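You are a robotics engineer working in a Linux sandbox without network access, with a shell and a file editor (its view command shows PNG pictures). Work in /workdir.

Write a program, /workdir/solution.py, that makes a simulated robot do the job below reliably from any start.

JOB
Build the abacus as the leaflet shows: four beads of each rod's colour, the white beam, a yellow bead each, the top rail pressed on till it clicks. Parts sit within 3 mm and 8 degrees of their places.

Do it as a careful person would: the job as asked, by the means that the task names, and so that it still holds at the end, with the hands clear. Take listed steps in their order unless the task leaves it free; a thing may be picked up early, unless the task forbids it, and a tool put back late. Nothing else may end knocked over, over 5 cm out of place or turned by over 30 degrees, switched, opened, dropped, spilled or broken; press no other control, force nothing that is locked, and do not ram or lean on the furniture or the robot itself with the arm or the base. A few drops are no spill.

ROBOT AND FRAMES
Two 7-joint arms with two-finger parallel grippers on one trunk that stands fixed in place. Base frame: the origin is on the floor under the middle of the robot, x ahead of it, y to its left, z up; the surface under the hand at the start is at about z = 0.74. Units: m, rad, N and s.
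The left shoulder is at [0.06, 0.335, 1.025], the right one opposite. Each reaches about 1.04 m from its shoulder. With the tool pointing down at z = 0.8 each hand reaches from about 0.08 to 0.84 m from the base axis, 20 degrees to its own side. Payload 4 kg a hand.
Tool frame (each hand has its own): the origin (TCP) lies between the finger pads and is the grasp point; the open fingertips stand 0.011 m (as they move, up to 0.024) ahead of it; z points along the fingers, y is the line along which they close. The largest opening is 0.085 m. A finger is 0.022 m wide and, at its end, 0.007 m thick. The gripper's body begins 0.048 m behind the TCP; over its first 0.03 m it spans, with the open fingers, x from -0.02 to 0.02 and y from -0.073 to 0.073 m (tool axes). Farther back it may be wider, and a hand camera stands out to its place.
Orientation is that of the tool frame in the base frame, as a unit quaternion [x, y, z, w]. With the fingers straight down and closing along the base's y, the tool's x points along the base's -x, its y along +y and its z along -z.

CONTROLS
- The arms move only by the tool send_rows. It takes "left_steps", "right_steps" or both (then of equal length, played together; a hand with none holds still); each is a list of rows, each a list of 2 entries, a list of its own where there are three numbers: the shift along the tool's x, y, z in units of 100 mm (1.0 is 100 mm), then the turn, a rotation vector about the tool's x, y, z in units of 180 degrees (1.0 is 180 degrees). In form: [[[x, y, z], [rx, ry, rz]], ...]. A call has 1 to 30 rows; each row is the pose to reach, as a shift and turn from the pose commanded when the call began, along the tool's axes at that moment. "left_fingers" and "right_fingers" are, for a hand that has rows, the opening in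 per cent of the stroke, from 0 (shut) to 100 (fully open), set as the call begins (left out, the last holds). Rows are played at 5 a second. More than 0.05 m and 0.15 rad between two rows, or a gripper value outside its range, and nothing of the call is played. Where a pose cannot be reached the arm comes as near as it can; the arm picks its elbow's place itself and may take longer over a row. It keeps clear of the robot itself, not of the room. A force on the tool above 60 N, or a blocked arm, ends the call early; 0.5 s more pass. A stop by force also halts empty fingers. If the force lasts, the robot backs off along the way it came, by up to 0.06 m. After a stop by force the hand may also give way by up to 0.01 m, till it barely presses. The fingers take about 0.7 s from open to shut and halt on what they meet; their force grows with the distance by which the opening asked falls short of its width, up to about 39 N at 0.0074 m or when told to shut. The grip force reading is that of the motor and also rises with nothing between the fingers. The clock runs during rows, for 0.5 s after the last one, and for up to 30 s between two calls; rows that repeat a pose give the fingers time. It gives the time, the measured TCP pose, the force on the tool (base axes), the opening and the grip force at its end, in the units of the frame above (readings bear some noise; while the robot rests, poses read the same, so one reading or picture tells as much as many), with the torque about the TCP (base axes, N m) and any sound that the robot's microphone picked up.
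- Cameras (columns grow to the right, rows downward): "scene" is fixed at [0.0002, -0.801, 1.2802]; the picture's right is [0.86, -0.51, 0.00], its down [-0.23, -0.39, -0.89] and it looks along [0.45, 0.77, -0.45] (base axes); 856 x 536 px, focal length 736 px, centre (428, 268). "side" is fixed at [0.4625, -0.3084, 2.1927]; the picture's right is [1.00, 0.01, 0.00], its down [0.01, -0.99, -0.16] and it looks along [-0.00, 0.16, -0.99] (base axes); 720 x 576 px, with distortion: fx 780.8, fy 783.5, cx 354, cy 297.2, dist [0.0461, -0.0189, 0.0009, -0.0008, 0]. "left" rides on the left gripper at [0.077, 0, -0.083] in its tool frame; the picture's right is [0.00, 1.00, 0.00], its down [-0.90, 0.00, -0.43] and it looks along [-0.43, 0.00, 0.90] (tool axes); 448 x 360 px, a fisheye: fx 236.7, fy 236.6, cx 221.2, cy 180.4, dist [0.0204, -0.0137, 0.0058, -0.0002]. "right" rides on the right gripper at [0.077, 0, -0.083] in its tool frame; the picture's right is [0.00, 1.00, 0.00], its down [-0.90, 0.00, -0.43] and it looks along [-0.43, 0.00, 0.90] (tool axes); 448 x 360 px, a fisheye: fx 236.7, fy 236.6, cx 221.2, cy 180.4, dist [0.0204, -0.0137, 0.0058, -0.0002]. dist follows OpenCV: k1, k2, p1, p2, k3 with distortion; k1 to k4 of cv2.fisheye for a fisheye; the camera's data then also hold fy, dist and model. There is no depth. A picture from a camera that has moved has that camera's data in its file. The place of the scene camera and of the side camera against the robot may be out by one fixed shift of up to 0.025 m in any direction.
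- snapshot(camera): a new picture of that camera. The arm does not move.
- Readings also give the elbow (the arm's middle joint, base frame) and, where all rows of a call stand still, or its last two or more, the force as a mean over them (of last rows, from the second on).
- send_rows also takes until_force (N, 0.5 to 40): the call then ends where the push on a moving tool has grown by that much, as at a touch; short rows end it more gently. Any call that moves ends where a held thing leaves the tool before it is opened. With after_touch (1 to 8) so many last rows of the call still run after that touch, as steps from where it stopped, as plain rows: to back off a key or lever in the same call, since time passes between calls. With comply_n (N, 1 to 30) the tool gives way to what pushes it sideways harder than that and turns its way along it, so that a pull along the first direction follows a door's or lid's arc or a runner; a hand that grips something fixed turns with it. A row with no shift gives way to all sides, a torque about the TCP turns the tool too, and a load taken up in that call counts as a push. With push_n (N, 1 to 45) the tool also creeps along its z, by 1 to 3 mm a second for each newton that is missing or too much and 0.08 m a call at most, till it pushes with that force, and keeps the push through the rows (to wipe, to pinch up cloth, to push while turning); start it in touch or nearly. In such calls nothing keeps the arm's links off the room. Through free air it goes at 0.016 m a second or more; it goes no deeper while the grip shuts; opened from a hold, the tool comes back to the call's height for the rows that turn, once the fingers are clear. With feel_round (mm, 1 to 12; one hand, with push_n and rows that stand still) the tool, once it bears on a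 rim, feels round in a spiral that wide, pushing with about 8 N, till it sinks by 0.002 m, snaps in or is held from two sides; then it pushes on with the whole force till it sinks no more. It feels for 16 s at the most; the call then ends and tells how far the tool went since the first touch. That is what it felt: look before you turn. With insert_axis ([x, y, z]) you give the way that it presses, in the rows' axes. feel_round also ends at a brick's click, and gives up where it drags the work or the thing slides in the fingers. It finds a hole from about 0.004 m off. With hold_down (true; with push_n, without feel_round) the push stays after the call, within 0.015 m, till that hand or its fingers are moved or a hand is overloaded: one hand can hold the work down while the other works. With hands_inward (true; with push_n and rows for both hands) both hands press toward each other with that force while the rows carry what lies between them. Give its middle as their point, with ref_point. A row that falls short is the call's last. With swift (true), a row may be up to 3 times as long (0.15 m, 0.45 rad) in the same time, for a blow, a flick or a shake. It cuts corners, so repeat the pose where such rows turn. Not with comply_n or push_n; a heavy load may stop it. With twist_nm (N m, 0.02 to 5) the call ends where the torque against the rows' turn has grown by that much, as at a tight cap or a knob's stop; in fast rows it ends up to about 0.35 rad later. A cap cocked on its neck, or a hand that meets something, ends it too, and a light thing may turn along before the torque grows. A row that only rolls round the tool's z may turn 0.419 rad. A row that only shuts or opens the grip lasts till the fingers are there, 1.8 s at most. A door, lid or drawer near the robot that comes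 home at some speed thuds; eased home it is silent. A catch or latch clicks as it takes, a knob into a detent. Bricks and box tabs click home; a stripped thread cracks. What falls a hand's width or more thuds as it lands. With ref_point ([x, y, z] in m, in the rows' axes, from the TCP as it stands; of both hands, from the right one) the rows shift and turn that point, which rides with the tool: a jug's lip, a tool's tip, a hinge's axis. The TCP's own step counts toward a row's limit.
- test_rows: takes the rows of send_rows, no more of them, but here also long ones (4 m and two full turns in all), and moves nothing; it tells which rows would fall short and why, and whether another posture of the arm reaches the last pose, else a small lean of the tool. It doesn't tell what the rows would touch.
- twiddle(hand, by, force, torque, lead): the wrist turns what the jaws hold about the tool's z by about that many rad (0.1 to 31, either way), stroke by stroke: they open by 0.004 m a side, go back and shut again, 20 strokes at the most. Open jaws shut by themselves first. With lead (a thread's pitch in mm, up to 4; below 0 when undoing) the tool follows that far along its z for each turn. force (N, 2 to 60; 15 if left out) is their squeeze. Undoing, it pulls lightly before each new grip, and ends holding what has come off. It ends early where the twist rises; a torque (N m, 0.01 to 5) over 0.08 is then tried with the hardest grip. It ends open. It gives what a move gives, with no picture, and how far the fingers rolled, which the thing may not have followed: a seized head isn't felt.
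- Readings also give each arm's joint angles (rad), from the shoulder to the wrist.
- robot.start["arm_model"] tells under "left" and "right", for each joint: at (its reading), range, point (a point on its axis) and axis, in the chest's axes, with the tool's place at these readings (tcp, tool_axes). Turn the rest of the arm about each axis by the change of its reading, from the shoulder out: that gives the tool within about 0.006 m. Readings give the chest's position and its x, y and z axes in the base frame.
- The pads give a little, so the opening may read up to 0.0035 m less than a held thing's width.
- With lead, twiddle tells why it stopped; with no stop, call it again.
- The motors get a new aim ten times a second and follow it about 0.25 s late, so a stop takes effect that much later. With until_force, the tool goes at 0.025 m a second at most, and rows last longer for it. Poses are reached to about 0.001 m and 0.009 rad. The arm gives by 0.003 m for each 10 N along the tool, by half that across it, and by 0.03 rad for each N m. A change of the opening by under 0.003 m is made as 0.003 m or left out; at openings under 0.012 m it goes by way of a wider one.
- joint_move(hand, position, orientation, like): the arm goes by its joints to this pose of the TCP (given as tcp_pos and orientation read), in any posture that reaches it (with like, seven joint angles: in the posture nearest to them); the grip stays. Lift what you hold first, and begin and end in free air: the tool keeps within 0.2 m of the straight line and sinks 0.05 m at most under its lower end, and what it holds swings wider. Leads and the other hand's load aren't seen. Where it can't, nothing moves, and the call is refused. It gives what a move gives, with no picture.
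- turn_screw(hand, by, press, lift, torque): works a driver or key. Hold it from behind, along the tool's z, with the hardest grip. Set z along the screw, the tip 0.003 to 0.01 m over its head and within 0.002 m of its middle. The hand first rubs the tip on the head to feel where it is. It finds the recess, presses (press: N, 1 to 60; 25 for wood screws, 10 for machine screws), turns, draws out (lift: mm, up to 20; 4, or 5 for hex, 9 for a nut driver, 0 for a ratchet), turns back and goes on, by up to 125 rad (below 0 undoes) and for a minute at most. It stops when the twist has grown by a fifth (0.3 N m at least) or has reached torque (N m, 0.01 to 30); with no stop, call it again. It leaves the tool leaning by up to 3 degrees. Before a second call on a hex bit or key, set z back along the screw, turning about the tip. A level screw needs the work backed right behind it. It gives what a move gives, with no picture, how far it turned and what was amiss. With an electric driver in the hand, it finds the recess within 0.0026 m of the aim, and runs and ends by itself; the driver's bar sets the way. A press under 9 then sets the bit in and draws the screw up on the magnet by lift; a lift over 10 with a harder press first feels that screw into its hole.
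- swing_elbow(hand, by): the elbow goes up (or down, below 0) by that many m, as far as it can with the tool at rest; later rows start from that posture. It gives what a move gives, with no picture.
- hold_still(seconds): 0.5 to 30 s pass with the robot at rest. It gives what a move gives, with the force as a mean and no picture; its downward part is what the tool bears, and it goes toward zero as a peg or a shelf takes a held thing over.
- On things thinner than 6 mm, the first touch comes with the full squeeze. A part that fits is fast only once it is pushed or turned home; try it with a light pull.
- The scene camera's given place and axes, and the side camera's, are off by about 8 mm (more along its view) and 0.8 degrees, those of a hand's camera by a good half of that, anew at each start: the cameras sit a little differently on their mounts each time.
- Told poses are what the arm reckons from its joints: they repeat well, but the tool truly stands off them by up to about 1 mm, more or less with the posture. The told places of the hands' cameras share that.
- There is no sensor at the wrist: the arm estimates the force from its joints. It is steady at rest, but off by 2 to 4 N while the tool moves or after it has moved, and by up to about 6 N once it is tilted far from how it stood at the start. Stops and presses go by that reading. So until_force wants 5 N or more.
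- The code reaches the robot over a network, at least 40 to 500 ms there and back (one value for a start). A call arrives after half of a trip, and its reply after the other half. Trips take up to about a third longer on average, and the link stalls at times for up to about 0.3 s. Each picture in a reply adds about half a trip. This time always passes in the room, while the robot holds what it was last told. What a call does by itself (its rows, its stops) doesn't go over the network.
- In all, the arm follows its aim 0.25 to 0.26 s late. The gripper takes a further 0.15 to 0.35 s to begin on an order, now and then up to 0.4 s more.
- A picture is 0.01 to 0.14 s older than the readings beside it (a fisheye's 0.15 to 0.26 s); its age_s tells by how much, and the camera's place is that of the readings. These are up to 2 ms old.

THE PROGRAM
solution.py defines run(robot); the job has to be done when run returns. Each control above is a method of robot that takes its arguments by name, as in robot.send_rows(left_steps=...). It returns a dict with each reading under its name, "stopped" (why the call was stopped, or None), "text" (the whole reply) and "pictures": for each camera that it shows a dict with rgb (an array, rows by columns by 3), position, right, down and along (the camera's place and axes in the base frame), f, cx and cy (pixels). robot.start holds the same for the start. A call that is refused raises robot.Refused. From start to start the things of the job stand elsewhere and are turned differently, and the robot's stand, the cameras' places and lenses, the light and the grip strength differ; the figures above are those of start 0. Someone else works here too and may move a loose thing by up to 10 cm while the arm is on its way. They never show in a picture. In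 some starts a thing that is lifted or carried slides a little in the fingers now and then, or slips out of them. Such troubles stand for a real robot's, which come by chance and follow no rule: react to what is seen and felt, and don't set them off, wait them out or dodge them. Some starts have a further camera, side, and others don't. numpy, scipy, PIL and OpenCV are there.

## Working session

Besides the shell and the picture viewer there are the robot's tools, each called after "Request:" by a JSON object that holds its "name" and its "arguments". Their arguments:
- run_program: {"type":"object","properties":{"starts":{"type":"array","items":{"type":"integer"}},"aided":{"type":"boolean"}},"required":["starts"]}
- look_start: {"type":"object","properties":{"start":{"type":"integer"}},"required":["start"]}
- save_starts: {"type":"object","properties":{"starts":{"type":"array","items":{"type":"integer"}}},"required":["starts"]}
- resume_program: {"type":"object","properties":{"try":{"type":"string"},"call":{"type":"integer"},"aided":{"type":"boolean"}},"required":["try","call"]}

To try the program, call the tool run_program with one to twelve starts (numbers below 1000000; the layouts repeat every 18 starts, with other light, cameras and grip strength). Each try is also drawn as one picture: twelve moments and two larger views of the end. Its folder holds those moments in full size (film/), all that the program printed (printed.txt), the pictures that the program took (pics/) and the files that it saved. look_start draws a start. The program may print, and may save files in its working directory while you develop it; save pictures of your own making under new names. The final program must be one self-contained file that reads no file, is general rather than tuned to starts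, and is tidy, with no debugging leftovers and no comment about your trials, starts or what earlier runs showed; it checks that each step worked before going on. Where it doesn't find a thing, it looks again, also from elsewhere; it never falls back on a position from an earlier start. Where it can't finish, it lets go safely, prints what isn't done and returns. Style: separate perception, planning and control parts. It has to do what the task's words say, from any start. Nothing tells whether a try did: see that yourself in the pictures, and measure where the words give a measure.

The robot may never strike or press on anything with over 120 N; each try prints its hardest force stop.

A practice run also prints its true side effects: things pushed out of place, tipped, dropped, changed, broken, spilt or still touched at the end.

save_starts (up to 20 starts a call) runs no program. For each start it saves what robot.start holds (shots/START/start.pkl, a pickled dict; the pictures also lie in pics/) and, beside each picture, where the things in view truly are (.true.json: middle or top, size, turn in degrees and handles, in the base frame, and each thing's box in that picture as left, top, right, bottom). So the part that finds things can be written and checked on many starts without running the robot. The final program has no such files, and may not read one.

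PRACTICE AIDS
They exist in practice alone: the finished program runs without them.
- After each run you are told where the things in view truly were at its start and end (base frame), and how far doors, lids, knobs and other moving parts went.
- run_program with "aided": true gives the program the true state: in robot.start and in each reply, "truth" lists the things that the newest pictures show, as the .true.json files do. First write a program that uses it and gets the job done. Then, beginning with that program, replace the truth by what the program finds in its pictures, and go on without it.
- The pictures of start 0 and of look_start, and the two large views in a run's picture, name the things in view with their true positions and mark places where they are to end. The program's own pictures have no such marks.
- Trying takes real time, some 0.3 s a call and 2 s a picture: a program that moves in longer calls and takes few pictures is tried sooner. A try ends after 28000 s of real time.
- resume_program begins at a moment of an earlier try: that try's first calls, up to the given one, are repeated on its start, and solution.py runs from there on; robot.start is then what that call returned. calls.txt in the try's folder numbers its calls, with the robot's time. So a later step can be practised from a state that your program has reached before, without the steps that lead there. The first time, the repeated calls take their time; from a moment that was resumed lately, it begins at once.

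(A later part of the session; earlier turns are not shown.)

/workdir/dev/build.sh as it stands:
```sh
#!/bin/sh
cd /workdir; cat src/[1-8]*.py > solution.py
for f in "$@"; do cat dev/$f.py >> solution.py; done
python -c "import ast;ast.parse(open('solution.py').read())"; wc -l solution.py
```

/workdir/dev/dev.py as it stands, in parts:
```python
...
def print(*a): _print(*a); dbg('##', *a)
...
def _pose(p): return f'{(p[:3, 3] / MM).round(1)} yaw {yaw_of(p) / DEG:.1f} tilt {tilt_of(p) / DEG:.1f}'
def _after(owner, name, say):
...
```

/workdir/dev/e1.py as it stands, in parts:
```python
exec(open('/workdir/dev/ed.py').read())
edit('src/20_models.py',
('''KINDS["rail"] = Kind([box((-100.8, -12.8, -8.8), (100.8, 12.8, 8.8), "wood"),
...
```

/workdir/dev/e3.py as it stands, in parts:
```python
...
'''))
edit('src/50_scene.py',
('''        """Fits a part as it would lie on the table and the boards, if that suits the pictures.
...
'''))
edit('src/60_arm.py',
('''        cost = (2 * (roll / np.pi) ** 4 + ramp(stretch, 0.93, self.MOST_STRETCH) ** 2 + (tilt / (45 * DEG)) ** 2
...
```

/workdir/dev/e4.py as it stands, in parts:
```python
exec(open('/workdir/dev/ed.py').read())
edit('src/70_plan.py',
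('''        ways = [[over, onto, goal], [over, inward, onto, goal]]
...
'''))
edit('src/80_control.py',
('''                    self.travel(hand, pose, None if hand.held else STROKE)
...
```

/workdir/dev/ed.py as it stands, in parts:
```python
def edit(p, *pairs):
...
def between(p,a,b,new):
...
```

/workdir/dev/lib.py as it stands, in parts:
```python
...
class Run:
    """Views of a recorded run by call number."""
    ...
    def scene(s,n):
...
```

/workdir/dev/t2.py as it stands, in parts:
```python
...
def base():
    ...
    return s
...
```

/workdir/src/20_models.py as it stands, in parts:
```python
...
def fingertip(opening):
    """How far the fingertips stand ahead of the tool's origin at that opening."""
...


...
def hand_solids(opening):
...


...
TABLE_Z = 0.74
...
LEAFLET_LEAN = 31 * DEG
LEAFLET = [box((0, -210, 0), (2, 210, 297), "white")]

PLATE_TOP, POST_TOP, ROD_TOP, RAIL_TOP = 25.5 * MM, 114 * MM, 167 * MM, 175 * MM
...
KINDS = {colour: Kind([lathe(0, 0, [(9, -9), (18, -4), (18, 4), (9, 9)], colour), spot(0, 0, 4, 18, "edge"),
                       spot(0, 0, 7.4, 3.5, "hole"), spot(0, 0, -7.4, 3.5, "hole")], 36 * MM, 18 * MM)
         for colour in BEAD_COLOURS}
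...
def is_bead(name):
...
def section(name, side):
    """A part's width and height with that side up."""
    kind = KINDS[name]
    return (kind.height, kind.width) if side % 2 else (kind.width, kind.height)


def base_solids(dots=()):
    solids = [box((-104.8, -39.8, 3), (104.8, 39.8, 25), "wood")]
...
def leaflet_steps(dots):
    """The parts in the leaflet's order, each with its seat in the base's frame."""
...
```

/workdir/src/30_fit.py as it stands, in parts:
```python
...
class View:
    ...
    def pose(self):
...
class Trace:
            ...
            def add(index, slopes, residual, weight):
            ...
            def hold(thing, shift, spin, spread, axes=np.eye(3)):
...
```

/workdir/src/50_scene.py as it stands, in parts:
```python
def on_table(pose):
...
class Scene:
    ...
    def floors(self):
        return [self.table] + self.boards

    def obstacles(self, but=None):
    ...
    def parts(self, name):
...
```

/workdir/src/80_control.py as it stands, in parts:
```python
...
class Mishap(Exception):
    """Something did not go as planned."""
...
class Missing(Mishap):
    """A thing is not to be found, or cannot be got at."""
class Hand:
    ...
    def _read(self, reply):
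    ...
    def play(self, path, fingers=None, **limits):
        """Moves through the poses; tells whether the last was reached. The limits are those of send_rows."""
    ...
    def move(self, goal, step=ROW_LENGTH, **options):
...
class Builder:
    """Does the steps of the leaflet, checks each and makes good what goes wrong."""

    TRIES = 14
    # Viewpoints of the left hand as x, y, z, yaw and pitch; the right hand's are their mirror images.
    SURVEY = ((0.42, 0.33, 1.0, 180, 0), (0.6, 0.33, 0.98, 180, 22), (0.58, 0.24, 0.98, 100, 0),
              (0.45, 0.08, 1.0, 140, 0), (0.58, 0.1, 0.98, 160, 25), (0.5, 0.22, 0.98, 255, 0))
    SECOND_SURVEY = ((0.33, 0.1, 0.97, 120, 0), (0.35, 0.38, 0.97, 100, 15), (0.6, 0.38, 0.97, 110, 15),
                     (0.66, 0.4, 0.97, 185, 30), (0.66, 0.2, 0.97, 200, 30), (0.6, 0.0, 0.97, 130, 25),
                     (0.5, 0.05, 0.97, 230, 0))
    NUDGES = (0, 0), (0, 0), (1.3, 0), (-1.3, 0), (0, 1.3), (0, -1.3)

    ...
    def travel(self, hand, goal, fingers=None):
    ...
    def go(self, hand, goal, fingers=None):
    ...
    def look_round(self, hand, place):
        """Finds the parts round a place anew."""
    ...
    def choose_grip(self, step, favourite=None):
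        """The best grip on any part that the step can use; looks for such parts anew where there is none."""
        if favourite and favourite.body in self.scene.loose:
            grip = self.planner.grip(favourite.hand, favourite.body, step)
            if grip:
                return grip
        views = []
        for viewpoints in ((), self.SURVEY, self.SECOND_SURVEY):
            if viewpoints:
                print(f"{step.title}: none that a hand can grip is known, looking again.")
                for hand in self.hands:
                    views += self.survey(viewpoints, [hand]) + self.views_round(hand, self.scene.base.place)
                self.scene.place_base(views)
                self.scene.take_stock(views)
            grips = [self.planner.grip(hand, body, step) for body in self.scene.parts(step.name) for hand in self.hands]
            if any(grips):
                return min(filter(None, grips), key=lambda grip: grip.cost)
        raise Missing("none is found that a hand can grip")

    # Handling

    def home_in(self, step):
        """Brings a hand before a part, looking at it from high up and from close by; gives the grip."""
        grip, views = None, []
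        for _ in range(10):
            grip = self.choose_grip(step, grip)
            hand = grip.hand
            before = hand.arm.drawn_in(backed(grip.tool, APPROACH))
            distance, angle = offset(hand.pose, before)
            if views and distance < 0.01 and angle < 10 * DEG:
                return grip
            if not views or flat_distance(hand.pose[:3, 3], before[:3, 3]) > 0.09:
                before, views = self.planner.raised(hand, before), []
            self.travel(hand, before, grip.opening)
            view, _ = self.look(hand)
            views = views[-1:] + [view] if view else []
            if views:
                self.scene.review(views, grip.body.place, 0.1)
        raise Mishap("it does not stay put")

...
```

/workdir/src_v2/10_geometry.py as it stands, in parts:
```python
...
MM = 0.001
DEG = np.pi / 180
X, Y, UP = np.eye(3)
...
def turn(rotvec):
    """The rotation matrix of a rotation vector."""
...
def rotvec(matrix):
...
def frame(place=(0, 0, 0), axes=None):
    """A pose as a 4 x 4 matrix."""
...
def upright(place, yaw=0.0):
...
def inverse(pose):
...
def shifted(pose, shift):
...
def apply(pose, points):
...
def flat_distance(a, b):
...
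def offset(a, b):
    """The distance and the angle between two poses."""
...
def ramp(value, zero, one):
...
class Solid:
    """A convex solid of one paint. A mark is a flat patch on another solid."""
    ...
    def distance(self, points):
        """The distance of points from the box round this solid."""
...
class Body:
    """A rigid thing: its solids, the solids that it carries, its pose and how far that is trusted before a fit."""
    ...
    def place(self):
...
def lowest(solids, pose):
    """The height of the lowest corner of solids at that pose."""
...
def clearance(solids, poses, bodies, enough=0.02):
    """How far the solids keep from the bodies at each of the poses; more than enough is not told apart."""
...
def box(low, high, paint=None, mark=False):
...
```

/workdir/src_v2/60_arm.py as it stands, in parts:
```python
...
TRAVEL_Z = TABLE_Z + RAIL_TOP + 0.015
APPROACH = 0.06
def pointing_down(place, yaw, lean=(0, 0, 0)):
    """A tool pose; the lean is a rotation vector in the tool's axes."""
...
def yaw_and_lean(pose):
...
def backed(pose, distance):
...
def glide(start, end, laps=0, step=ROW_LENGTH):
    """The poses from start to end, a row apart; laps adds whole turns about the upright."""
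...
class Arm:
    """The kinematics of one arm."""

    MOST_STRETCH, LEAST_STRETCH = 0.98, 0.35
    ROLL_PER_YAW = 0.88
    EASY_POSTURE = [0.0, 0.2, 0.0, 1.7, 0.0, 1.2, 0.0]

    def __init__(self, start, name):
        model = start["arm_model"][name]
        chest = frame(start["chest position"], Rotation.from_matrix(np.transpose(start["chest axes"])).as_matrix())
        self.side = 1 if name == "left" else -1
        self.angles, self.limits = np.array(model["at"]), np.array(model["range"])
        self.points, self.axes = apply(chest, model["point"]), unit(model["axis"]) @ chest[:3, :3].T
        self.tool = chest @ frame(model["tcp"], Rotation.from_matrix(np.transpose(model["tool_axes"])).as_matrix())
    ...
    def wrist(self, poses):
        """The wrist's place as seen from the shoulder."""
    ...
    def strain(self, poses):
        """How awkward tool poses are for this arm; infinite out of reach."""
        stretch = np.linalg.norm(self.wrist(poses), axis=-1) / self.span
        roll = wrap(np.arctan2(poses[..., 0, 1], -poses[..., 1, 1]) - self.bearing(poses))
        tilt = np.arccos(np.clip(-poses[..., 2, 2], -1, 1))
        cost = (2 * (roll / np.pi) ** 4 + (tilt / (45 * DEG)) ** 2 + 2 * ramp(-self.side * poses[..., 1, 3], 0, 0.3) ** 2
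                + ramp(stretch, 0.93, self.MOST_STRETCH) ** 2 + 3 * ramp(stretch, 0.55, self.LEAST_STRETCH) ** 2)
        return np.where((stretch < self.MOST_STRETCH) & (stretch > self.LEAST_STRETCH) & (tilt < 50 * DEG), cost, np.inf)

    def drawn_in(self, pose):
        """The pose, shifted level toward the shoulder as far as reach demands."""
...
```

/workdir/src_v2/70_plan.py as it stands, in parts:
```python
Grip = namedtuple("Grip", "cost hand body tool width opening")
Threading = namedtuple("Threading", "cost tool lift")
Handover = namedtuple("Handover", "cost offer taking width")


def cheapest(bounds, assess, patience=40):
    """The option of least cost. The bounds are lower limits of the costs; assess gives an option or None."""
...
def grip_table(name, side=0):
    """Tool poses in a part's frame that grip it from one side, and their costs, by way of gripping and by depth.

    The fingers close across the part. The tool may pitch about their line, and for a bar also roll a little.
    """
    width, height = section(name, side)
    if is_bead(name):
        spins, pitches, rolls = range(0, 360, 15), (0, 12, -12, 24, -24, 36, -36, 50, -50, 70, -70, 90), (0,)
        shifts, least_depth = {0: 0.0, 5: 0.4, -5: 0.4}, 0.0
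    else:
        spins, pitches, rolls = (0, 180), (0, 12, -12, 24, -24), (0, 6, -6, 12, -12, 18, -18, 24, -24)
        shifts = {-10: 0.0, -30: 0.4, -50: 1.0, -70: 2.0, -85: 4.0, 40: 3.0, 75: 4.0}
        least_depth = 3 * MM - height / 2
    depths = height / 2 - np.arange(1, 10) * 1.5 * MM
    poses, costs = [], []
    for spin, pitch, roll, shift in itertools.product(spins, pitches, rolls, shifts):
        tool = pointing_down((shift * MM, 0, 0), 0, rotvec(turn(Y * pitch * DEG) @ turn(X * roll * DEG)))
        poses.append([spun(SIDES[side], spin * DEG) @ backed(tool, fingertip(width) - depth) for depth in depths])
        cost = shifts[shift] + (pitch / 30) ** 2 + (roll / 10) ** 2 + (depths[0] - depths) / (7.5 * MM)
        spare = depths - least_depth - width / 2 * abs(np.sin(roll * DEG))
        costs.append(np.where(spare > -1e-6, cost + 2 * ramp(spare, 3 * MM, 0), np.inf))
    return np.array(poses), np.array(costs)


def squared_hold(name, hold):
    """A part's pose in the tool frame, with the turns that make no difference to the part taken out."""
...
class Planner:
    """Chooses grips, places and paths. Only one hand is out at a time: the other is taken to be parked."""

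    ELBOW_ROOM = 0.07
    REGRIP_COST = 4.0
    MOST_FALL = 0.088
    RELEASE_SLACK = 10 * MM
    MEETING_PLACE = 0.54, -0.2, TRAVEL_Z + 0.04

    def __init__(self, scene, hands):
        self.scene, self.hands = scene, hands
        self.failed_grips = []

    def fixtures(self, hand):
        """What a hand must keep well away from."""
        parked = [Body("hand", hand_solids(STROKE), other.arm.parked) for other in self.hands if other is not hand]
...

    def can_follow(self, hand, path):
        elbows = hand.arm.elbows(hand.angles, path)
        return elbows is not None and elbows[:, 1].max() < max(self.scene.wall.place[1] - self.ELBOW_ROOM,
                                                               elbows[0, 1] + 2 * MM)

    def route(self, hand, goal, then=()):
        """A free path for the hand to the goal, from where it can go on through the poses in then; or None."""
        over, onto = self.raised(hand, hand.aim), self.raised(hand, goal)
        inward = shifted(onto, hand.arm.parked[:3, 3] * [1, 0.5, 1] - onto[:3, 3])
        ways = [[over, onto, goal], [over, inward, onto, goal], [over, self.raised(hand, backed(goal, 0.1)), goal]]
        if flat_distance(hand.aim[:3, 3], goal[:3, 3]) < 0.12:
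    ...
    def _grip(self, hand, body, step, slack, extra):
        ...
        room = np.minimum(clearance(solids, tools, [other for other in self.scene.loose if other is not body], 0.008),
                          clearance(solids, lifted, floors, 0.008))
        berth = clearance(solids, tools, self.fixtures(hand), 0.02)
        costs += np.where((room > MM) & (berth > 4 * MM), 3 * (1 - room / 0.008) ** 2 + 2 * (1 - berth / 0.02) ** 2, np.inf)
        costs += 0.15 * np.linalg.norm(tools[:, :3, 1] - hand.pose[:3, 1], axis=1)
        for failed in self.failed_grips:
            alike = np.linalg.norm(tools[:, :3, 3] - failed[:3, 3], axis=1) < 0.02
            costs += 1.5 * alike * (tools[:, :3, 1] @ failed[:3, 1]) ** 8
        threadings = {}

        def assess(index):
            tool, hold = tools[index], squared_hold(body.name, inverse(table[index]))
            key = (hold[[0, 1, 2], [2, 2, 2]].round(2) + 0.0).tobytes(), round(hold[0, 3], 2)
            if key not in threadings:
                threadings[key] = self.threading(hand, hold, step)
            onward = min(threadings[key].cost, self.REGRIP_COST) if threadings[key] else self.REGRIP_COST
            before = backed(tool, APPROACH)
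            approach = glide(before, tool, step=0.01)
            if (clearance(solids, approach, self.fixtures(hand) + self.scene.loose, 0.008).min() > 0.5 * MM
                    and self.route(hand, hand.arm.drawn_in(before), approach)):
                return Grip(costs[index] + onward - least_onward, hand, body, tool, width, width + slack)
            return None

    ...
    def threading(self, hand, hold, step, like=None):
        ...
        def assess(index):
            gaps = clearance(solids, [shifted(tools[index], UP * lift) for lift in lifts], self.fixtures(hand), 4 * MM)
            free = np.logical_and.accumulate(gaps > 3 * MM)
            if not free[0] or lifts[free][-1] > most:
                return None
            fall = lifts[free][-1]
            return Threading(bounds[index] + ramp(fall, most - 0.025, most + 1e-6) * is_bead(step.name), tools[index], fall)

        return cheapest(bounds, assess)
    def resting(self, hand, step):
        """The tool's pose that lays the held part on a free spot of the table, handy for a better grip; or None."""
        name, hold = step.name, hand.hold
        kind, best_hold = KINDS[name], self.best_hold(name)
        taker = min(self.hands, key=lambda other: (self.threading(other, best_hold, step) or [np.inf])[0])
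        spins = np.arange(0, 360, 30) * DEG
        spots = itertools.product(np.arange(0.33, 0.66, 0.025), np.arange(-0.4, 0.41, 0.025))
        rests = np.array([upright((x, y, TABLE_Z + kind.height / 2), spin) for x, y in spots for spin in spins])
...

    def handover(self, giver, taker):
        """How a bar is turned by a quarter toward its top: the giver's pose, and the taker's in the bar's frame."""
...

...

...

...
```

View /workdir/dev/a.png

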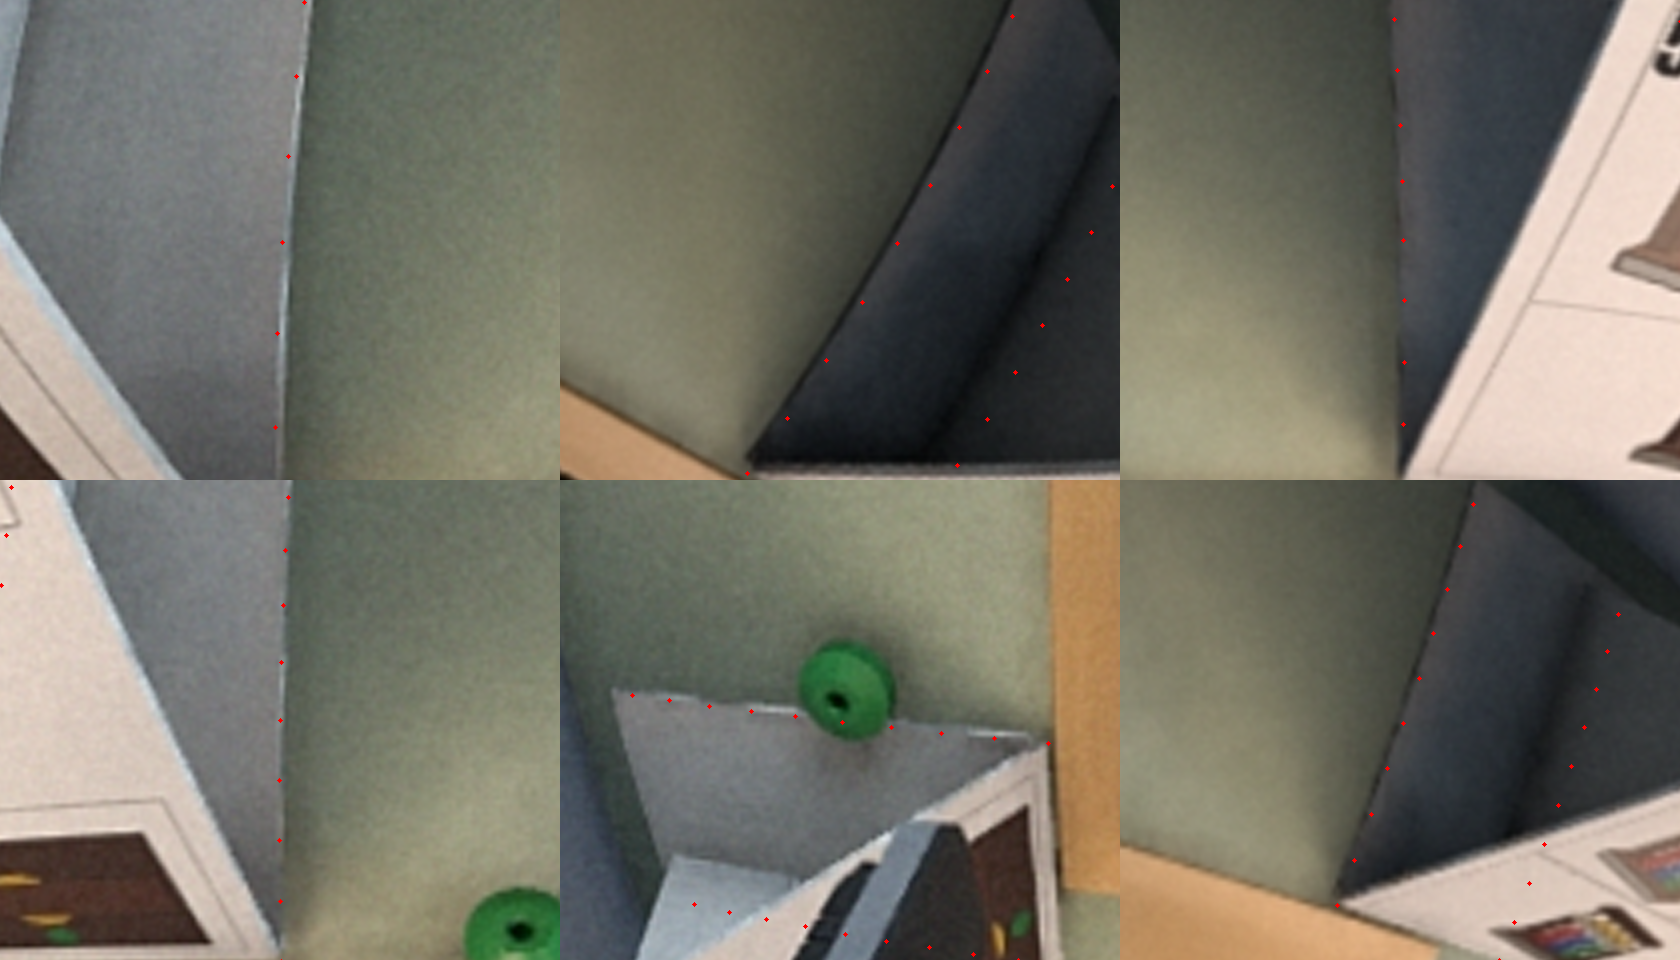

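```bash
cd /workdir && python - <<'E'
import sys; sys.path.insert(0,'dev')
from ed import *
edit('src/20_models.py',("""LEAFLET = [box((0, -210, 0), (2, 210, 297), "white")]
""","""LEAFLET = [box((0, -210, 0), (2, 210, 297), "white"),
           Solid(np.array([(x, y, z) for x, z in ((3, 3), (3, 280), (140, 85)) for y in (-127, 127)]) * MM)]
LEAFLET_FOOT = [box((0, -210, 0), (190, 210, 4))]
"""))
edit('src/50_scene.py',("""        return [self.table] + self.boards
""","""        foot = [Body("foot", LEAFLET_FOOT, on_table(self.leaflet.pose))] if self.leaflet else []
        return [self.table] + self.boards + foot
"""))
edit('src/60_arm.py',("""    MOST_STRETCH, LEAST_STRETCH = 0.98, 0.35
""","""    MOST_STRETCH, LEAST_STRETCH = 0.98, 0.35
    MOST_TILT = 65 * DEG
"""),("""        cost = (2 * (roll / np.pi) ** 4 + (tilt / (45 * DEG)) ** 2 + 2 * ramp(-self.side * poses[..., 1, 3], 0, 0.3) ** 2
                + ramp(stretch, 0.93, self.MOST_STRETCH) ** 2 + 3 * ramp(stretch, 0.55, self.LEAST_STRETCH) ** 2)
        return np.where((stretch < self.MOST_STRETCH) & (stretch > self.LEAST_STRETCH) & (tilt < 50 * DEG), cost, np.inf)
""","""        across = -self.side * poses[..., 1, 3]
        cost = (2 * (roll / np.pi) ** 4 + (tilt / (45 * DEG)) ** 2 + 2 * ramp(across, 0, 0.3) ** 2
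                + ramp(stretch, 0.93, self.MOST_STRETCH) ** 2 + 3 * ramp(stretch, 0.55, self.LEAST_STRETCH) ** 2)
        within = (stretch < self.MOST_STRETCH) & (stretch > self.LEAST_STRETCH) & (tilt < self.MOST_TILT)
        return np.where(within, cost, np.inf)
"""))
edit('src/70_plan.py',("""Handover = namedtuple("Handover", "cost offer taking width")
""","""Handover = namedtuple("Handover", "cost offer taking width")
Drag = namedtuple("Drag", "cost hand body tool shift")
"""),("""        spins, pitches, rolls = range(0, 360, 15), (0, 12, -12, 24, -24, 36, -36, 50, -50, 70, -70, 90), (0,)
        shifts, least_depth = {0: 0.0, 5: 0.4, -5: 0.4}, 0.0
""","""        spins, pitches, rolls = range(0, 360, 15), (*range(-60, 61, 12), 75, -75, 90), (0,)
        shifts, least_depth = {0: 0.0, 4: 0.3, -4: 0.3, 7: 1.0, -7: 1.0}, 0.0
"""),("""        tool = pointing_down((shift * MM, 0, 0), 0, rotvec(turn(Y * pitch * DEG) @ turn(X * roll * DEG)))
""","""        tool = pointing_down((0, 0, 0), 0, rotvec(turn(Y * pitch * DEG) @ turn(X * roll * DEG)))
        tool = shifted(tool, shift * MM * (tool[:3, 0] if is_bead(name) else X))
"""),("""    def can_follow(self, hand, path):
        elbows = hand.arm.elbows(hand.angles, path)
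        return elbows is not None and elbows[:, 1].max() < max(self.scene.wall.place[1] - self.ELBOW_ROOM,
                                                               elbows[0, 1] + 2 * MM)
""","""    def can_follow(self, hand, path):
        \"\"\"Whether the arm can take the tool along a path, with the elbow off the wall and the forearm off the base.\"\"\"
        elbows = hand.arm.elbows(hand.angles, path)
        if elbows is None or elbows[:, 1].max() > max(self.scene.wall.place[1] - self.ARM_ROOM, elbows[0, 1] + 2 * MM):
            return False
        wrists = hand.arm.shoulder + hand.arm.wrist(np.array(path))
        forearm = np.concatenate([wrists + share * (elbows - wrists) for share in (0.2, 0.4, 0.6, 0.8)])
        return all(solid.distance(apply(inverse(body.pose), forearm)).min() > self.ARM_ROOM
                   for body in self.scene.standing for solid in body.bulk)
"""),("    ELBOW_ROOM = 0.07\n","    ARM_ROOM = 0.07\n"))
between('src/70_plan.py',"        threadings = {}\n","        def assess(index):\n            gaps = clearance(solids, [shifted(tools[index], UP * lift)",'''        holds = [squared_hold(body.name, inverse(pose)) for pose in table]
        _, samples, groups = np.unique(np.round([(*hold[:3, 2], hold[0, 3]) for hold in holds], 2) + 0.0, axis=0,
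                                       return_index=True, return_inverse=True)
        grouped = [np.where(groups == group, costs, np.inf) for group in range(len(samples))]

        def assess_tool(index):
            before = backed(tools[index], APPROACH)
            approach = glide(before, tools[index], step=0.01)
            if (clearance(solids, approach, self.fixtures(hand) + self.scene.loose, 0.008).min() > 0.5 * MM
                    and self.route(hand, hand.arm.drawn_in(before), approach)):
                return Grip(costs[index], hand, body, tools[index], width, width + slack)
            return None

        def assess_hold(group):
            grip = cheapest(grouped[group], assess_tool, 8)
            return grip and grip._replace(cost=grip.cost + self._onward(hand, holds[grouped[group].argmin()], step))

        return cheapest([alike.min() + min(self._seatings(hand, holds[sample], step)[1].min(), self.REGRIP_COST)
                         for alike, sample in zip(grouped, samples)], assess_hold, 15)

    def _onward(self, hand, hold, step):
        """What it costs to get a part that is held so to its seat, if need be by way of another grip."""
        threading = self.threading(hand, hold, step)
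        return min(threading.cost, self.REGRIP_COST) if threading else self.REGRIP_COST

    def _seatings(self, hand, hold, step):
        """The tool's poses that have a part, held so, in its seat, and how awkward each is."""
        spins = np.arange(0, 360, 15 if is_bead(step.name) else 180) * DEG
        tools = self.scene.base.pose @ step.seat @ np.array([upright((0, 0, 0), spin) for spin in spins]) @ inverse(hold)
        over_rods = frame(UP * (RAIL_TOP + 5 * MM + KINDS[step.name].height / 2 - step.seat[2, 3])) @ tools
        return tools, hand.arm.strain(over_rods) + 0.5 * np.sin(spins) ** 2

    def threading(self, hand, hold, step, like=None):
        """How to bring a part that is held so to its seat: the tool's pose there, and how far above to let go.

        Given an earlier plan to be like, it keeps to that unless another is clearly better.
        """
        kind, bead = KINDS[step.name], is_bead(step.name)
        if abs(hold[1, 2]) > np.sin((15 if bead else 3) * DEG):
            return None
        top = TRAVEL_Z - TABLE_Z + kind.height / 2 - step.seat[2, 3]
        most = min(self.MOST_FALL, ROD_TOP - 0.02 + kind.height / 2 - step.seat[2, 3]) if bead else 0.0
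        tools, bounds = self._seatings(hand, hold, step)
        if like:
            bounds += [0.5 * (offset(tool, like.tool)[1] > 8 * DEG) for tool in tools]
        lifts = np.linspace(top, 0, int(top / (3 * MM)) + 1)
        solids = hand_solids(kind.width + self.RELEASE_SLACK)

''')
edit('src/70_plan.py',("""            gaps = clearance(solids, [shifted(tools[index], UP * lift) for lift in lifts], self.fixtures(hand), 4 * MM)
            free = np.logical_and.accumulate(gaps > 3 * MM)
""","""            descent = [shifted(tools[index], UP * lift) for lift in lifts]
            free = np.logical_and.accumulate(clearance(solids, descent, self.fixtures(hand), 4 * MM) > 3 * MM)
"""),("""            return Threading(bounds[index] + ramp(fall, most - 0.025, most + 1e-6) * is_bead(step.name), tools[index], fall)
""","""            return Threading(bounds[index] + bead * ramp(fall, most - 0.025, most + 1e-6), tools[index], fall)
"""),("""        kind, best_hold = KINDS[name], self.best_hold(name)
        taker = min(self.hands, key=lambda other: (self.threading(other, best_hold, step) or [np.inf])[0])
""","""        kind = KINDS[name]
        plain = [(other, pitch, inverse(pointing_down((0, 0, 0), 0, Y * pitch * DEG) @ frame(-UP * 0.016)))
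                 for other in self.hands for pitch in (0, 12, 24)]
        taker, _, best_hold = min(plain, key=lambda way: way[1] / 50 + self._onward(way[0], way[2], step))
"""),("""    def handover(self, giver, taker):""",'''    def dragging(self, hand, bead):
        """How the shut fingertips, set on a bead's top, draw it into the open; or None."""
        top = bead.place + UP * (bead.place[2] - lowest(bead.bulk, bead.pose))
        tools = np.array([pointing_down(top, yaw * DEG, Y * pitch * DEG)
                          @ frame((np.clip(pitch, -11, 11) * MM, 0, -fingertip(0.0)))
                          for yaw in range(0, 360, 15) for pitch in (0, 20, -20, 35, -35, 50, -50, 62)])
        solids, others = hand_solids(0.0), [body for body in self.scene.loose if body is not bead]
        obstacles = self.fixtures(hand) + others
        room = clearance(solids, tools, obstacles + self.scene.floors, 0.012)
        strains = np.where(room > 3 * MM, hand.arm.strain(tools) + 2 * (1 - room / 0.012), np.inf)

        shifts = [turn(UP * way * DEG) @ X * length for way in range(0, 360, 15) for length in (0.04, 0.07, 0.1)]
        prospects = []
        for shift in shifts:
            track = [shifted(bead.pose, shift * share + UP * 2 * MM) for share in np.linspace(0, 1, 11)]
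            gaps, end = clearance(bead.bulk, track, obstacles + self.scene.floors, MM), track[-1][:3, 3]
            berth = clearance(bead.bulk, track[-1:], self.scene.standing, 0.1)[0]
            space = clearance(bead.bulk, track[-1:], others, 0.025)[0]
            prospects.append(np.inf if gaps.min() < gaps[0] - MM else
                             2 * (1 - berth / 0.1) + 2 * (1 - space / 0.025) + 10 * flat_distance(end, self.MIDDLE))

        def assess(index):
            tool, shift = tools[index // len(shifts)], shifts[index % len(shifts)]
            start, end = shifted(tool, UP * 6 * MM), shifted(tool, shift)
            path = glide(backed(start, APPROACH), start, step=0.01) + glide(tool, end, step=0.01)
            if (clearance(solids, path + [backed(end, APPROACH / 2)], obstacles, 4 * MM).min() > 3 * MM
                    and self.route(hand, backed(start, APPROACH), path)):
                return Drag(costs[index], hand, bead, tool, shift)
            return None

        costs = np.add.outer(strains, prospects).ravel()
        return cheapest(costs, assess, 200)

    def handover(self, giver, taker):'''),("""    MEETING_PLACE = ""","""    MIDDLE = 0.5, 0.0
    MEETING_PLACE = """))
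edit('src/80_control.py',("""                return min(filter(None, grips), key=lambda grip: grip.cost)
        raise Missing("none is found that a hand can grip")
""","""                return min(filter(None, grips), key=lambda grip: grip.cost)
            drags = [self.planner.dragging(hand, body)
                     for body in self.scene.parts(step.name) for hand in self.hands if is_bead(step.name)]
            if any(drags):
                self.drag(min(filter(None, drags), key=lambda drag: drag.cost))
                raise Mishap("it lay where no hand could grip it")
        raise Missing("none is found that a hand can grip")
"""),("""    def home_in(self, step):""",'''    def drag(self, plan):
        """Sets the shut fingertips on a bead, draws it along and looks where it has got to."""
        hand, start = plan.hand, shifted(plan.tool, UP * 6 * MM)
        self.travel(hand, backed(start, APPROACH), 0.0)
        if hand.move(start, step=5 * MM, until_force=9):
            if not hand.move(shifted(plan.tool, -UP * 6 * MM), step=1.5 * MM, until_force=6):
                pressed = shifted(hand.aim, -UP * MM)
                hand.play([pressed] + glide(pressed, shifted(pressed, plan.shift), step=5 * MM), until_force=20)
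        hand.play([shifted(hand.aim, UP * 6 * MM)])
        hand.move(backed(hand.aim, APPROACH / 2))
        self.look_round(hand, plan.body.place + plan.shift / 2)

    def home_in(self, step):'''),("TRIES = 14","TRIES = 20"))
E
cat > dev/t35.py <<'E'
exec(open('/workdir/dev/lib.py').read())
def offline(name,n):
    r=Run(name); sc=r.scene(n)
    class R: start=r.start
    b=Builder(R); b.scene=sc; b.planner.scene=sc; b.steps=leaflet_steps(sc.dots)
    for h in b.hands:
        h.mount=r.mounts[h.name]
        h._read(next(l[2] for l in r.log[4::-1] if l[0]!='snapshot'))
    return r,b
def show(g): return g and f'{g.hand.name} {g.cost:.2f} {g.tool[:3,3]} {np.hstack(yaw_and_lean(g.tool))/DEG} hold {(inverse(g.tool)@g.body.pose)[:3,3]/MM} {getattr(g,"shift","")}'
if __name__=='__main__':
  for name,n,k in (('014_start7',220,11),('014_start7',300,11),('014_start9',128,3),('014_start9',77,2)):
    r,b=offline(name,n); step=b.steps[k]; print(name,n,step.title,[h.pose[:3,3] for h in b.hands])
    for body in b.scene.parts(step.name):
        for h in b.hands:
            t=time.process_time(); g=b.planner.grip(h,body,step); print('  grip',body.place,show(g),round(time.process_time()-t,1))
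            t=time.process_time(); g=b.planner.dragging(h,body); print('  drag',show(g),round(time.process_time()-t,1))
E
python dev/t35.py
```

```text
014_start7 220 green bead 4 [array([0.42, 0.36, 1.06]), array([ 0.42, -0.36,  1.06])]
  grip [ 0.83 -0.32  0.75] None 1.0
  drag None 0.1
  grip [ 0.83 -0.32  0.75] right 5.67 [ 0.83 -0.32  0.77] [-179.96   -0.1    16.      0.  ] hold [-7.    0.   15.86]  0.2
  drag right 5.06 [ 0.83 -0.32  0.79] [180.   0.  20.   0.] hold [-15.43   0.    36.29] [-0.   -0.04  0.  ] 0.2
014_start7 300 green bead 4 [array([0.42, 0.36, 1.06]), array([ 0.42, -0.36,  1.06])]
  grip [ 0.9  -0.25  0.75] None 0.0
  drag None 0.1
  grip [ 0.9  -0.25  0.75] None 0.1
  drag right 7.40 [ 0.89 -0.26  0.78] [-135.    0.   50.    0.] hold [-17.89   0.    29.91] [-0.05 -0.09  0.  ] 0.2
014_start9 128 red bead 4 [array([0.42, 0.36, 1.06]), array([ 0.42, -0.36,  1.06])]
  grip [0.63 0.4  0.76] left 0.50 [0.63 0.4  0.77] [180.   0.  12.   0.] hold [-0.    0.   17.36]  1.0
  drag left 3.37 [0.63 0.4  0.79] [180.   0.   0.   0.] hold [ 0.    0.   33.12] [-0.07 -0.07  0.  ] 0.2
  grip [0.63 0.4  0.76] right 7.86 [0.63 0.39 0.77] [-135.    0.   48.    0.] hold [-4.    0.   18.86]  0.3
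  drag right 6.62 [0.63 0.39 0.79] [-135.    0.   50.    0.] hold [-17.89   0.    29.91] [-0.07 -0.07  0.  ] 0.3
014_start9 77 red bead 3 [array([0.42, 0.36, 1.06]), array([ 0.42, -0.36,  1.06])]
  grip [0.63 0.4  0.76] left 0.50 [0.63 0.4  0.77] [180.   0.  12.   0.] hold [-0.    0.   17.36]  0.2
  drag left 3.37 [0.63 0.4  0.79] [180.   0.   0.   0.] hold [ 0.    0.   33.12] [-0.07 -0.07  0.  ] 0.2
  grip [0.63 0.4  0.76] right 7.88 [0.63 0.39 0.77] [-135.    0.   48.    0.] hold [-4.    0.   18.86]  0.3
  drag right 6.62 [0.63 0.39 0.79] [-135.    0.   50.    0.] hold [-17.89   0.    29.91] [-0.07 -0.07  0.  ] 0.3
  grip [0.65 0.21 0.76] left 0.50 [0.65 0.21 0.77] [180.   0.  12.   0.] hold [ 0.   -0.   17.36]  0.2
  drag left 2.72 [0.65 0.21 0.79] [165.   0.   0.   0.] hold [ 0.    0.   33.12] [ 0.03 -0.03  0.  ] 0.2
  grip [0.65 0.21 0.76] right 2.81 [0.65 0.21 0.77] [-150.    0.   24.    0.] hold [-4.   -0.   17.36]  0.3
  drag right 4.23 [0.65 0.21 0.79] [-135.    0.   20.    0.] hold [-14.08  -0.    32.58] [ 0.03 -0.03  0.  ] 0.2
```

```bash
cd /workdir && cat >> dev/dev.py <<'E'
_after(Planner, 'dragging', lambda g, *a: g and f'{g.hand.name} {g.cost:.2f} {_pose(g.body.pose)} {np.round(np.hstack(yaw_and_lean(g.tool)) / DEG)} {g.shift}')
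E
awk '/^\[243\]/,/^\[250\]/' runs/014_start7/debug.txt | cut -c1-120; python dev/mkresume.py 014_start7 248
```

```text
[243] snap right
    holes_show 0.0s 1 0.02
    holes_show 0.0s -1 0.20
    search 7.7s n=9 beam [ 705.4 -298.9  754. ] yaw -88.0 tilt 0.0; rail [ 770.1 -298.6  757. ] yaw 87.9 tilt 0.0; green
## green bead 4: none that a hand can grip is known, looking again.
[244] send_rows right 15 {} t 607.0 [0.4202, -0.3601, 1.0607] q [0.01, 0.13, 0.11, 1.67, -0.02, 1.34, 0.11] ey -0.3349 w
[245] send_rows left 3 {} t 608.4 [0.4201, 0.3296, 1.0] q [0.2, 0.18, 0.24, 1.82, -0.04, 1.16, 0.06] ey 0.32 w 0.0455 F 
[246] send_rows left 2 {'left_fingers': 99.99999999999999} t 610.4 [0.4202, 0.3299, 1.0002] q [0.2, 0.18, 0.24, 1.82, -0
[247] snap left
[248] send_rows left 8 {} t 613.5 [0.5999, 0.3297, 0.9797] q [0.15, 0.36, 0.21, 1.72, -0.13, 0.69, 0.12] ey 0.3131 w 0.0
[249] snap left
[250] send_rows left 15 {} t 618.0 [0.5802, 0.24, 0.9807] q [0.08, 0.57, -0.14, 1.29, 0.08, 1.28, 1.17] ey 0.316 w 0.085
2071 solution.py
```

Request:
{"name": "resume_program", "arguments": {"try": "runs/014_start7", "call": 248}}

```text
start 7: the program ran to its end; ended at 924 s after 123 calls; force stops 0; side effects: none; picture: runs/015_start7/film.png
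truly, at the start (base frame, m): abacus base middle [0.56, -0.026, 0.824], turned 174.0 degrees; red bead middle [0.76, 0.101, 0.751], turned 165.0 degrees; red bead middle [0.788, 0.261, 0.757], turned -5.0 degrees; red bead middle [0.622, 0.106, 0.753], turned 165.0 degrees; red bead middle [0.573, -0.178, 0.757], turned 3.0 degrees; yellow bead middle [0.658, 0.19, 0.757], turned 16.0 degrees; blue bead middle [0.824, 0.37, 0.753], turned -63.0 degrees; blue bead middle [0.657, 0.358, 0.757], turned 81.0 degrees; blue bead middle [0.53, 0.25, 0.757], turned -29.0 degrees; blue bead middle [0.584, -0.324, 0.757], turned -128.0 degrees; yellow bead middle [0.444, 0.243, 0.749], turned -98.0 degrees; green bead middle [0.829, -0.32, 0.753], turned 102.0 degrees; green bead middle [0.43, 0.144, 0.749], turned 79.0 degrees; green bead middle [0.638, -0.203, 0.757], turned -135.0 degrees; green bead middle [0.421, -0.26, 0.749], turned 137.0 degrees; yellow bead middle [0.512, -0.185, 0.754], turned 142.0 degrees
truly, at the end (base frame, m): abacus base middle [0.56, -0.026, 0.824], turned 174.0 degrees; red bead middle [0.604, -0.03, 0.811], turned -137.0 degrees; red bead middle [0.604, -0.031, 0.793], turned -17.0 degrees; red bead middle [0.604, -0.031, 0.829], turned 28.0 degrees; red bead middle [0.604, -0.03, 0.775], turned 1.0 degrees; yellow bead middle [0.604, -0.03, 0.875], turned 10.0 degrees; blue bead middle [0.56, -0.026, 0.829], turned -114.0 degrees; blue bead middle [0.56, -0.026, 0.775], turned 77.0 degrees; blue bead middle [0.56, -0.026, 0.811], turned -35.0 degrees; blue bead middle [0.56, -0.026, 0.793], turned -124.0 degrees; yellow bead middle [0.56, -0.026, 0.875], turned -104.0 degrees; green bead middle [0.515, -0.021, 0.829], turned -116.0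 degrees; green bead middle [0.515, -0.021, 0.793], turned 113.0 degrees; green bead middle [0.515, -0.021, 0.775], turned -144.0 degrees; green bead middle [0.515, -0.021, 0.811], turned 132.0 degrees; yellow bead middle [0.515, -0.02, 0.875], turned 127.0 degrees
green bead 4: it lay where no hand could grip it.
The abacus is built.
```

```bash
cd /workdir && sed 's/ q \[[^]]*\] ey [-0-9.]*//' runs/015_start7/debug.txt | grep -v holes_show | cut -c1-200 | head -52; dev/build.sh dev
```

```text
[1] hold_still right 0 {} t 615.0 [0.4203, -0.3598, 1.0609] w 0.0851 F [-0.8, -1.4, -0.1] []
[2] hold_still right 0 {} t 616.3 [0.4203, -0.3598, 1.0609] w 0.0851 F [-0.7, -1.4, -0.1] []
    dragging 0.2s None
    dragging 0.2s right 7.36 [ 896.7 -254.6  749. ] yaw -0.0 tilt 0.0 [-135.    0.   50.    0.] [-0.05  -0.087  0.   ]
    dragging 0.2s None
    dragging 0.2s None
[3] send_rows left 8 {} t 621.9 [0.4203, 0.3611, 1.0607] w 0.0851 F [1.4, -0.2, 0.5] []
[4] send_rows right 20 {'right_fingers': 0.0} t 627.6 [0.8559, -0.2966, 0.8255] w 0.0 F [1.0, -0.7, -1.4] []
[5] send_rows right 14 {'until_force': 9} t 631.3 [0.8884, -0.2639, 0.787] w 0.0 F [1.2, -0.5, -0.8] []
[6] send_rows right 9 {'until_force': 6} t 634.0 [0.8895, -0.2637, 0.7824] w 0.0 F [2.2, -1.0, -0.1] ['stopped in row 9 (right hand): the force on the tool changed by as much as was asked; the ']
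[7] send_rows right 22 {'until_force': 20} t 639.3 [0.8394, -0.3501, 0.7813] w 0.0 F [2.8, -0.7, 0.9] []
[8] send_rows right 2 {} t 640.6 [0.8396, -0.3497, 0.7868] w 0.0 F [1.4, -1.5, -0.5] []
[9] send_rows right 2 {} t 642.1 [0.8231, -0.3669, 0.806] w 0.0 F [2.0, -1.6, 0.4] []
[10] send_rows right 14 {} t 645.8 [0.722, -0.3043, 0.9541] w 0.0 F [-0.9, -2.6, -2.4] []
[11] send_rows right 2 {'right_fingers': 99.99999999999999} t 648.1 [0.7221, -0.3043, 0.9546] w 0.0851 F [-0.5, -3.4, -2.3] []
[12] snap right
[13] send_rows right 14 {} t 652.5 [0.7418, -0.3628, 0.9417] w 0.0851 F [-0.5, -2.4, 0.5] []
[14] snap right
[15] send_rows right 14 {} t 656.9 [0.7416, -0.3044, 0.9419] w 0.0851 F [0.1, -2.3, 0.2] []
[16] snap right
[17] send_rows right 14 {} t 661.2 [0.7363, -0.2449, 0.9421] w 0.0851 F [1.3, -1.8, 0.0] []
[18] snap right
    search 7.7s n=9 beam [ 705.4 -298.9  754. ] yaw -88.0 tilt 0.0; rail [ 770.5 -298.5  757. ] yaw -92.0 tilt 0.0; green [ 886.8 -272.1  749. ] yaw -0.0 tilt 0.0
## green bead 4: it lay where no hand could grip it.
    choose_grip 1.4s right cost 7.70 open 0.043 green [ 886.8 -272.1  749. ] yaw -0.0 tilt 0.0 yaw/lean [-135.    0.   48.    0.] hold [-4.   0.  20.4] [43.  0.]
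[19] send_rows right 15 {'right_fingers': 50.58823529411765} t 675.5 [0.8469, -0.3131, 0.9461] w 0.043 F [0.6, -1.6, -0.8] []
[20] snap right
    check_base 0.0s None [559.9 -24.7 740. ] yaw 173.7 tilt 0.0 [102.59   1.  ]
    review 0.4s n=9 green [ 886.9 -271.6  749. ] yaw -0.0 tilt 0.0
    choose_grip 0.3s right cost 7.64 open 0.043 green [ 886.9 -271.6  749. ] yaw -0.0 tilt 0.0 yaw/lean [-135.    0.   48.    0.] hold [-4.   0.  20.4] [43.  0.]
[21] send_rows right 6 {'right_fingers': 50.58823529411765} t 678.9 [0.8471, -0.3119, 0.8056] w 0.043 F [0.6, -2.6, -1.9] []
[22] snap right
    check_base 0.0s None [559.9 -24.7 740. ] yaw 173.7 tilt 0.0 [0. 0.]
    review 0.7s n=9 green [ 887.  -272.4  749. ] yaw -0.0 tilt 0.0
    choose_grip 0.2s right cost 7.52 open 0.043 green [ 887.  -272.4  749. ] yaw -0.0 tilt 0.0 yaw/lean [-135.   -0.   48.    0.] hold [-4.   0.  20.4] [43.  0.]
[23] send_rows right 8 {'until_force': 9, 'right_fingers': 50.58823529411765} t 683.8 [0.8779, -0.281, 0.7658] w 0.043 F [0.2, -1.3, -0.1] []
[24] snap right
    still_there 0.1s True [ 887.  -272.7  749. ] yaw 0.0 tilt 0.0 [466.33   0.94]
[25] send_rows right 2 {'right_fingers': 0.0} t 686.2 [0.8779, -0.2811, 0.7659] w 0.036 F [0.3, -1.3, 0.2] []
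[26] send_rows right 5 {} t 688.1 [0.8783, -0.2808, 0.825] w 0.036 F [-0.3, -1.9, 0.7] []
[27] send_rows right 19 {} t 693.0 [0.5011, -0.0198, 0.9558] w 0.036 F [0.9, -2.5, 1.6] []
[28] snap right
    find_in_hand 0.7s 0.94 [-4.  -0.1 19.7] axis [42.1  0.6] [513.  -20.9 939.6] yaw 174.3 tilt 0.8
    check_base 0.1s True [559.5 -24.7 740.2] yaw 173.6 tilt 0.1 [558.03   0.92]
    line_up 0.9s cost 1.14 lift 37 yaw/lean [174.  -1.  47.   0.]
[29] send_rows right 20 {'until_force': 7} t 699.8 [0.5034, -0.0192, 0.8812] w 0.036 F [0.5, -0.4, 2.2] []
[30] send_rows right 2 {'right_fingers': 54.11764705882352} t 701.5 [0.5034, -0.0191, 0.8814] w 0.0465 F [0.2, -1.0, 1.8] []
[31] send_rows right 4 {} t 703.2 [0.5029, -0.0188, 0.9541] w 0.0465 F [1.8, -0.1, 0.7] []
[32] send_rows right 8 {} t 705.7 [0.5043, -0.1191, 0.9519] w 0.0465 F [0.5, -2.6, 0.0] []
[33] snap right
    check_base 0.1s True [559.7 -24.9 739.9] yaw 173.7 tilt 0.0 [782.26   0.94]
    shows_seated 0.0s green bead 4 True 1.0
2052 solution.py
```

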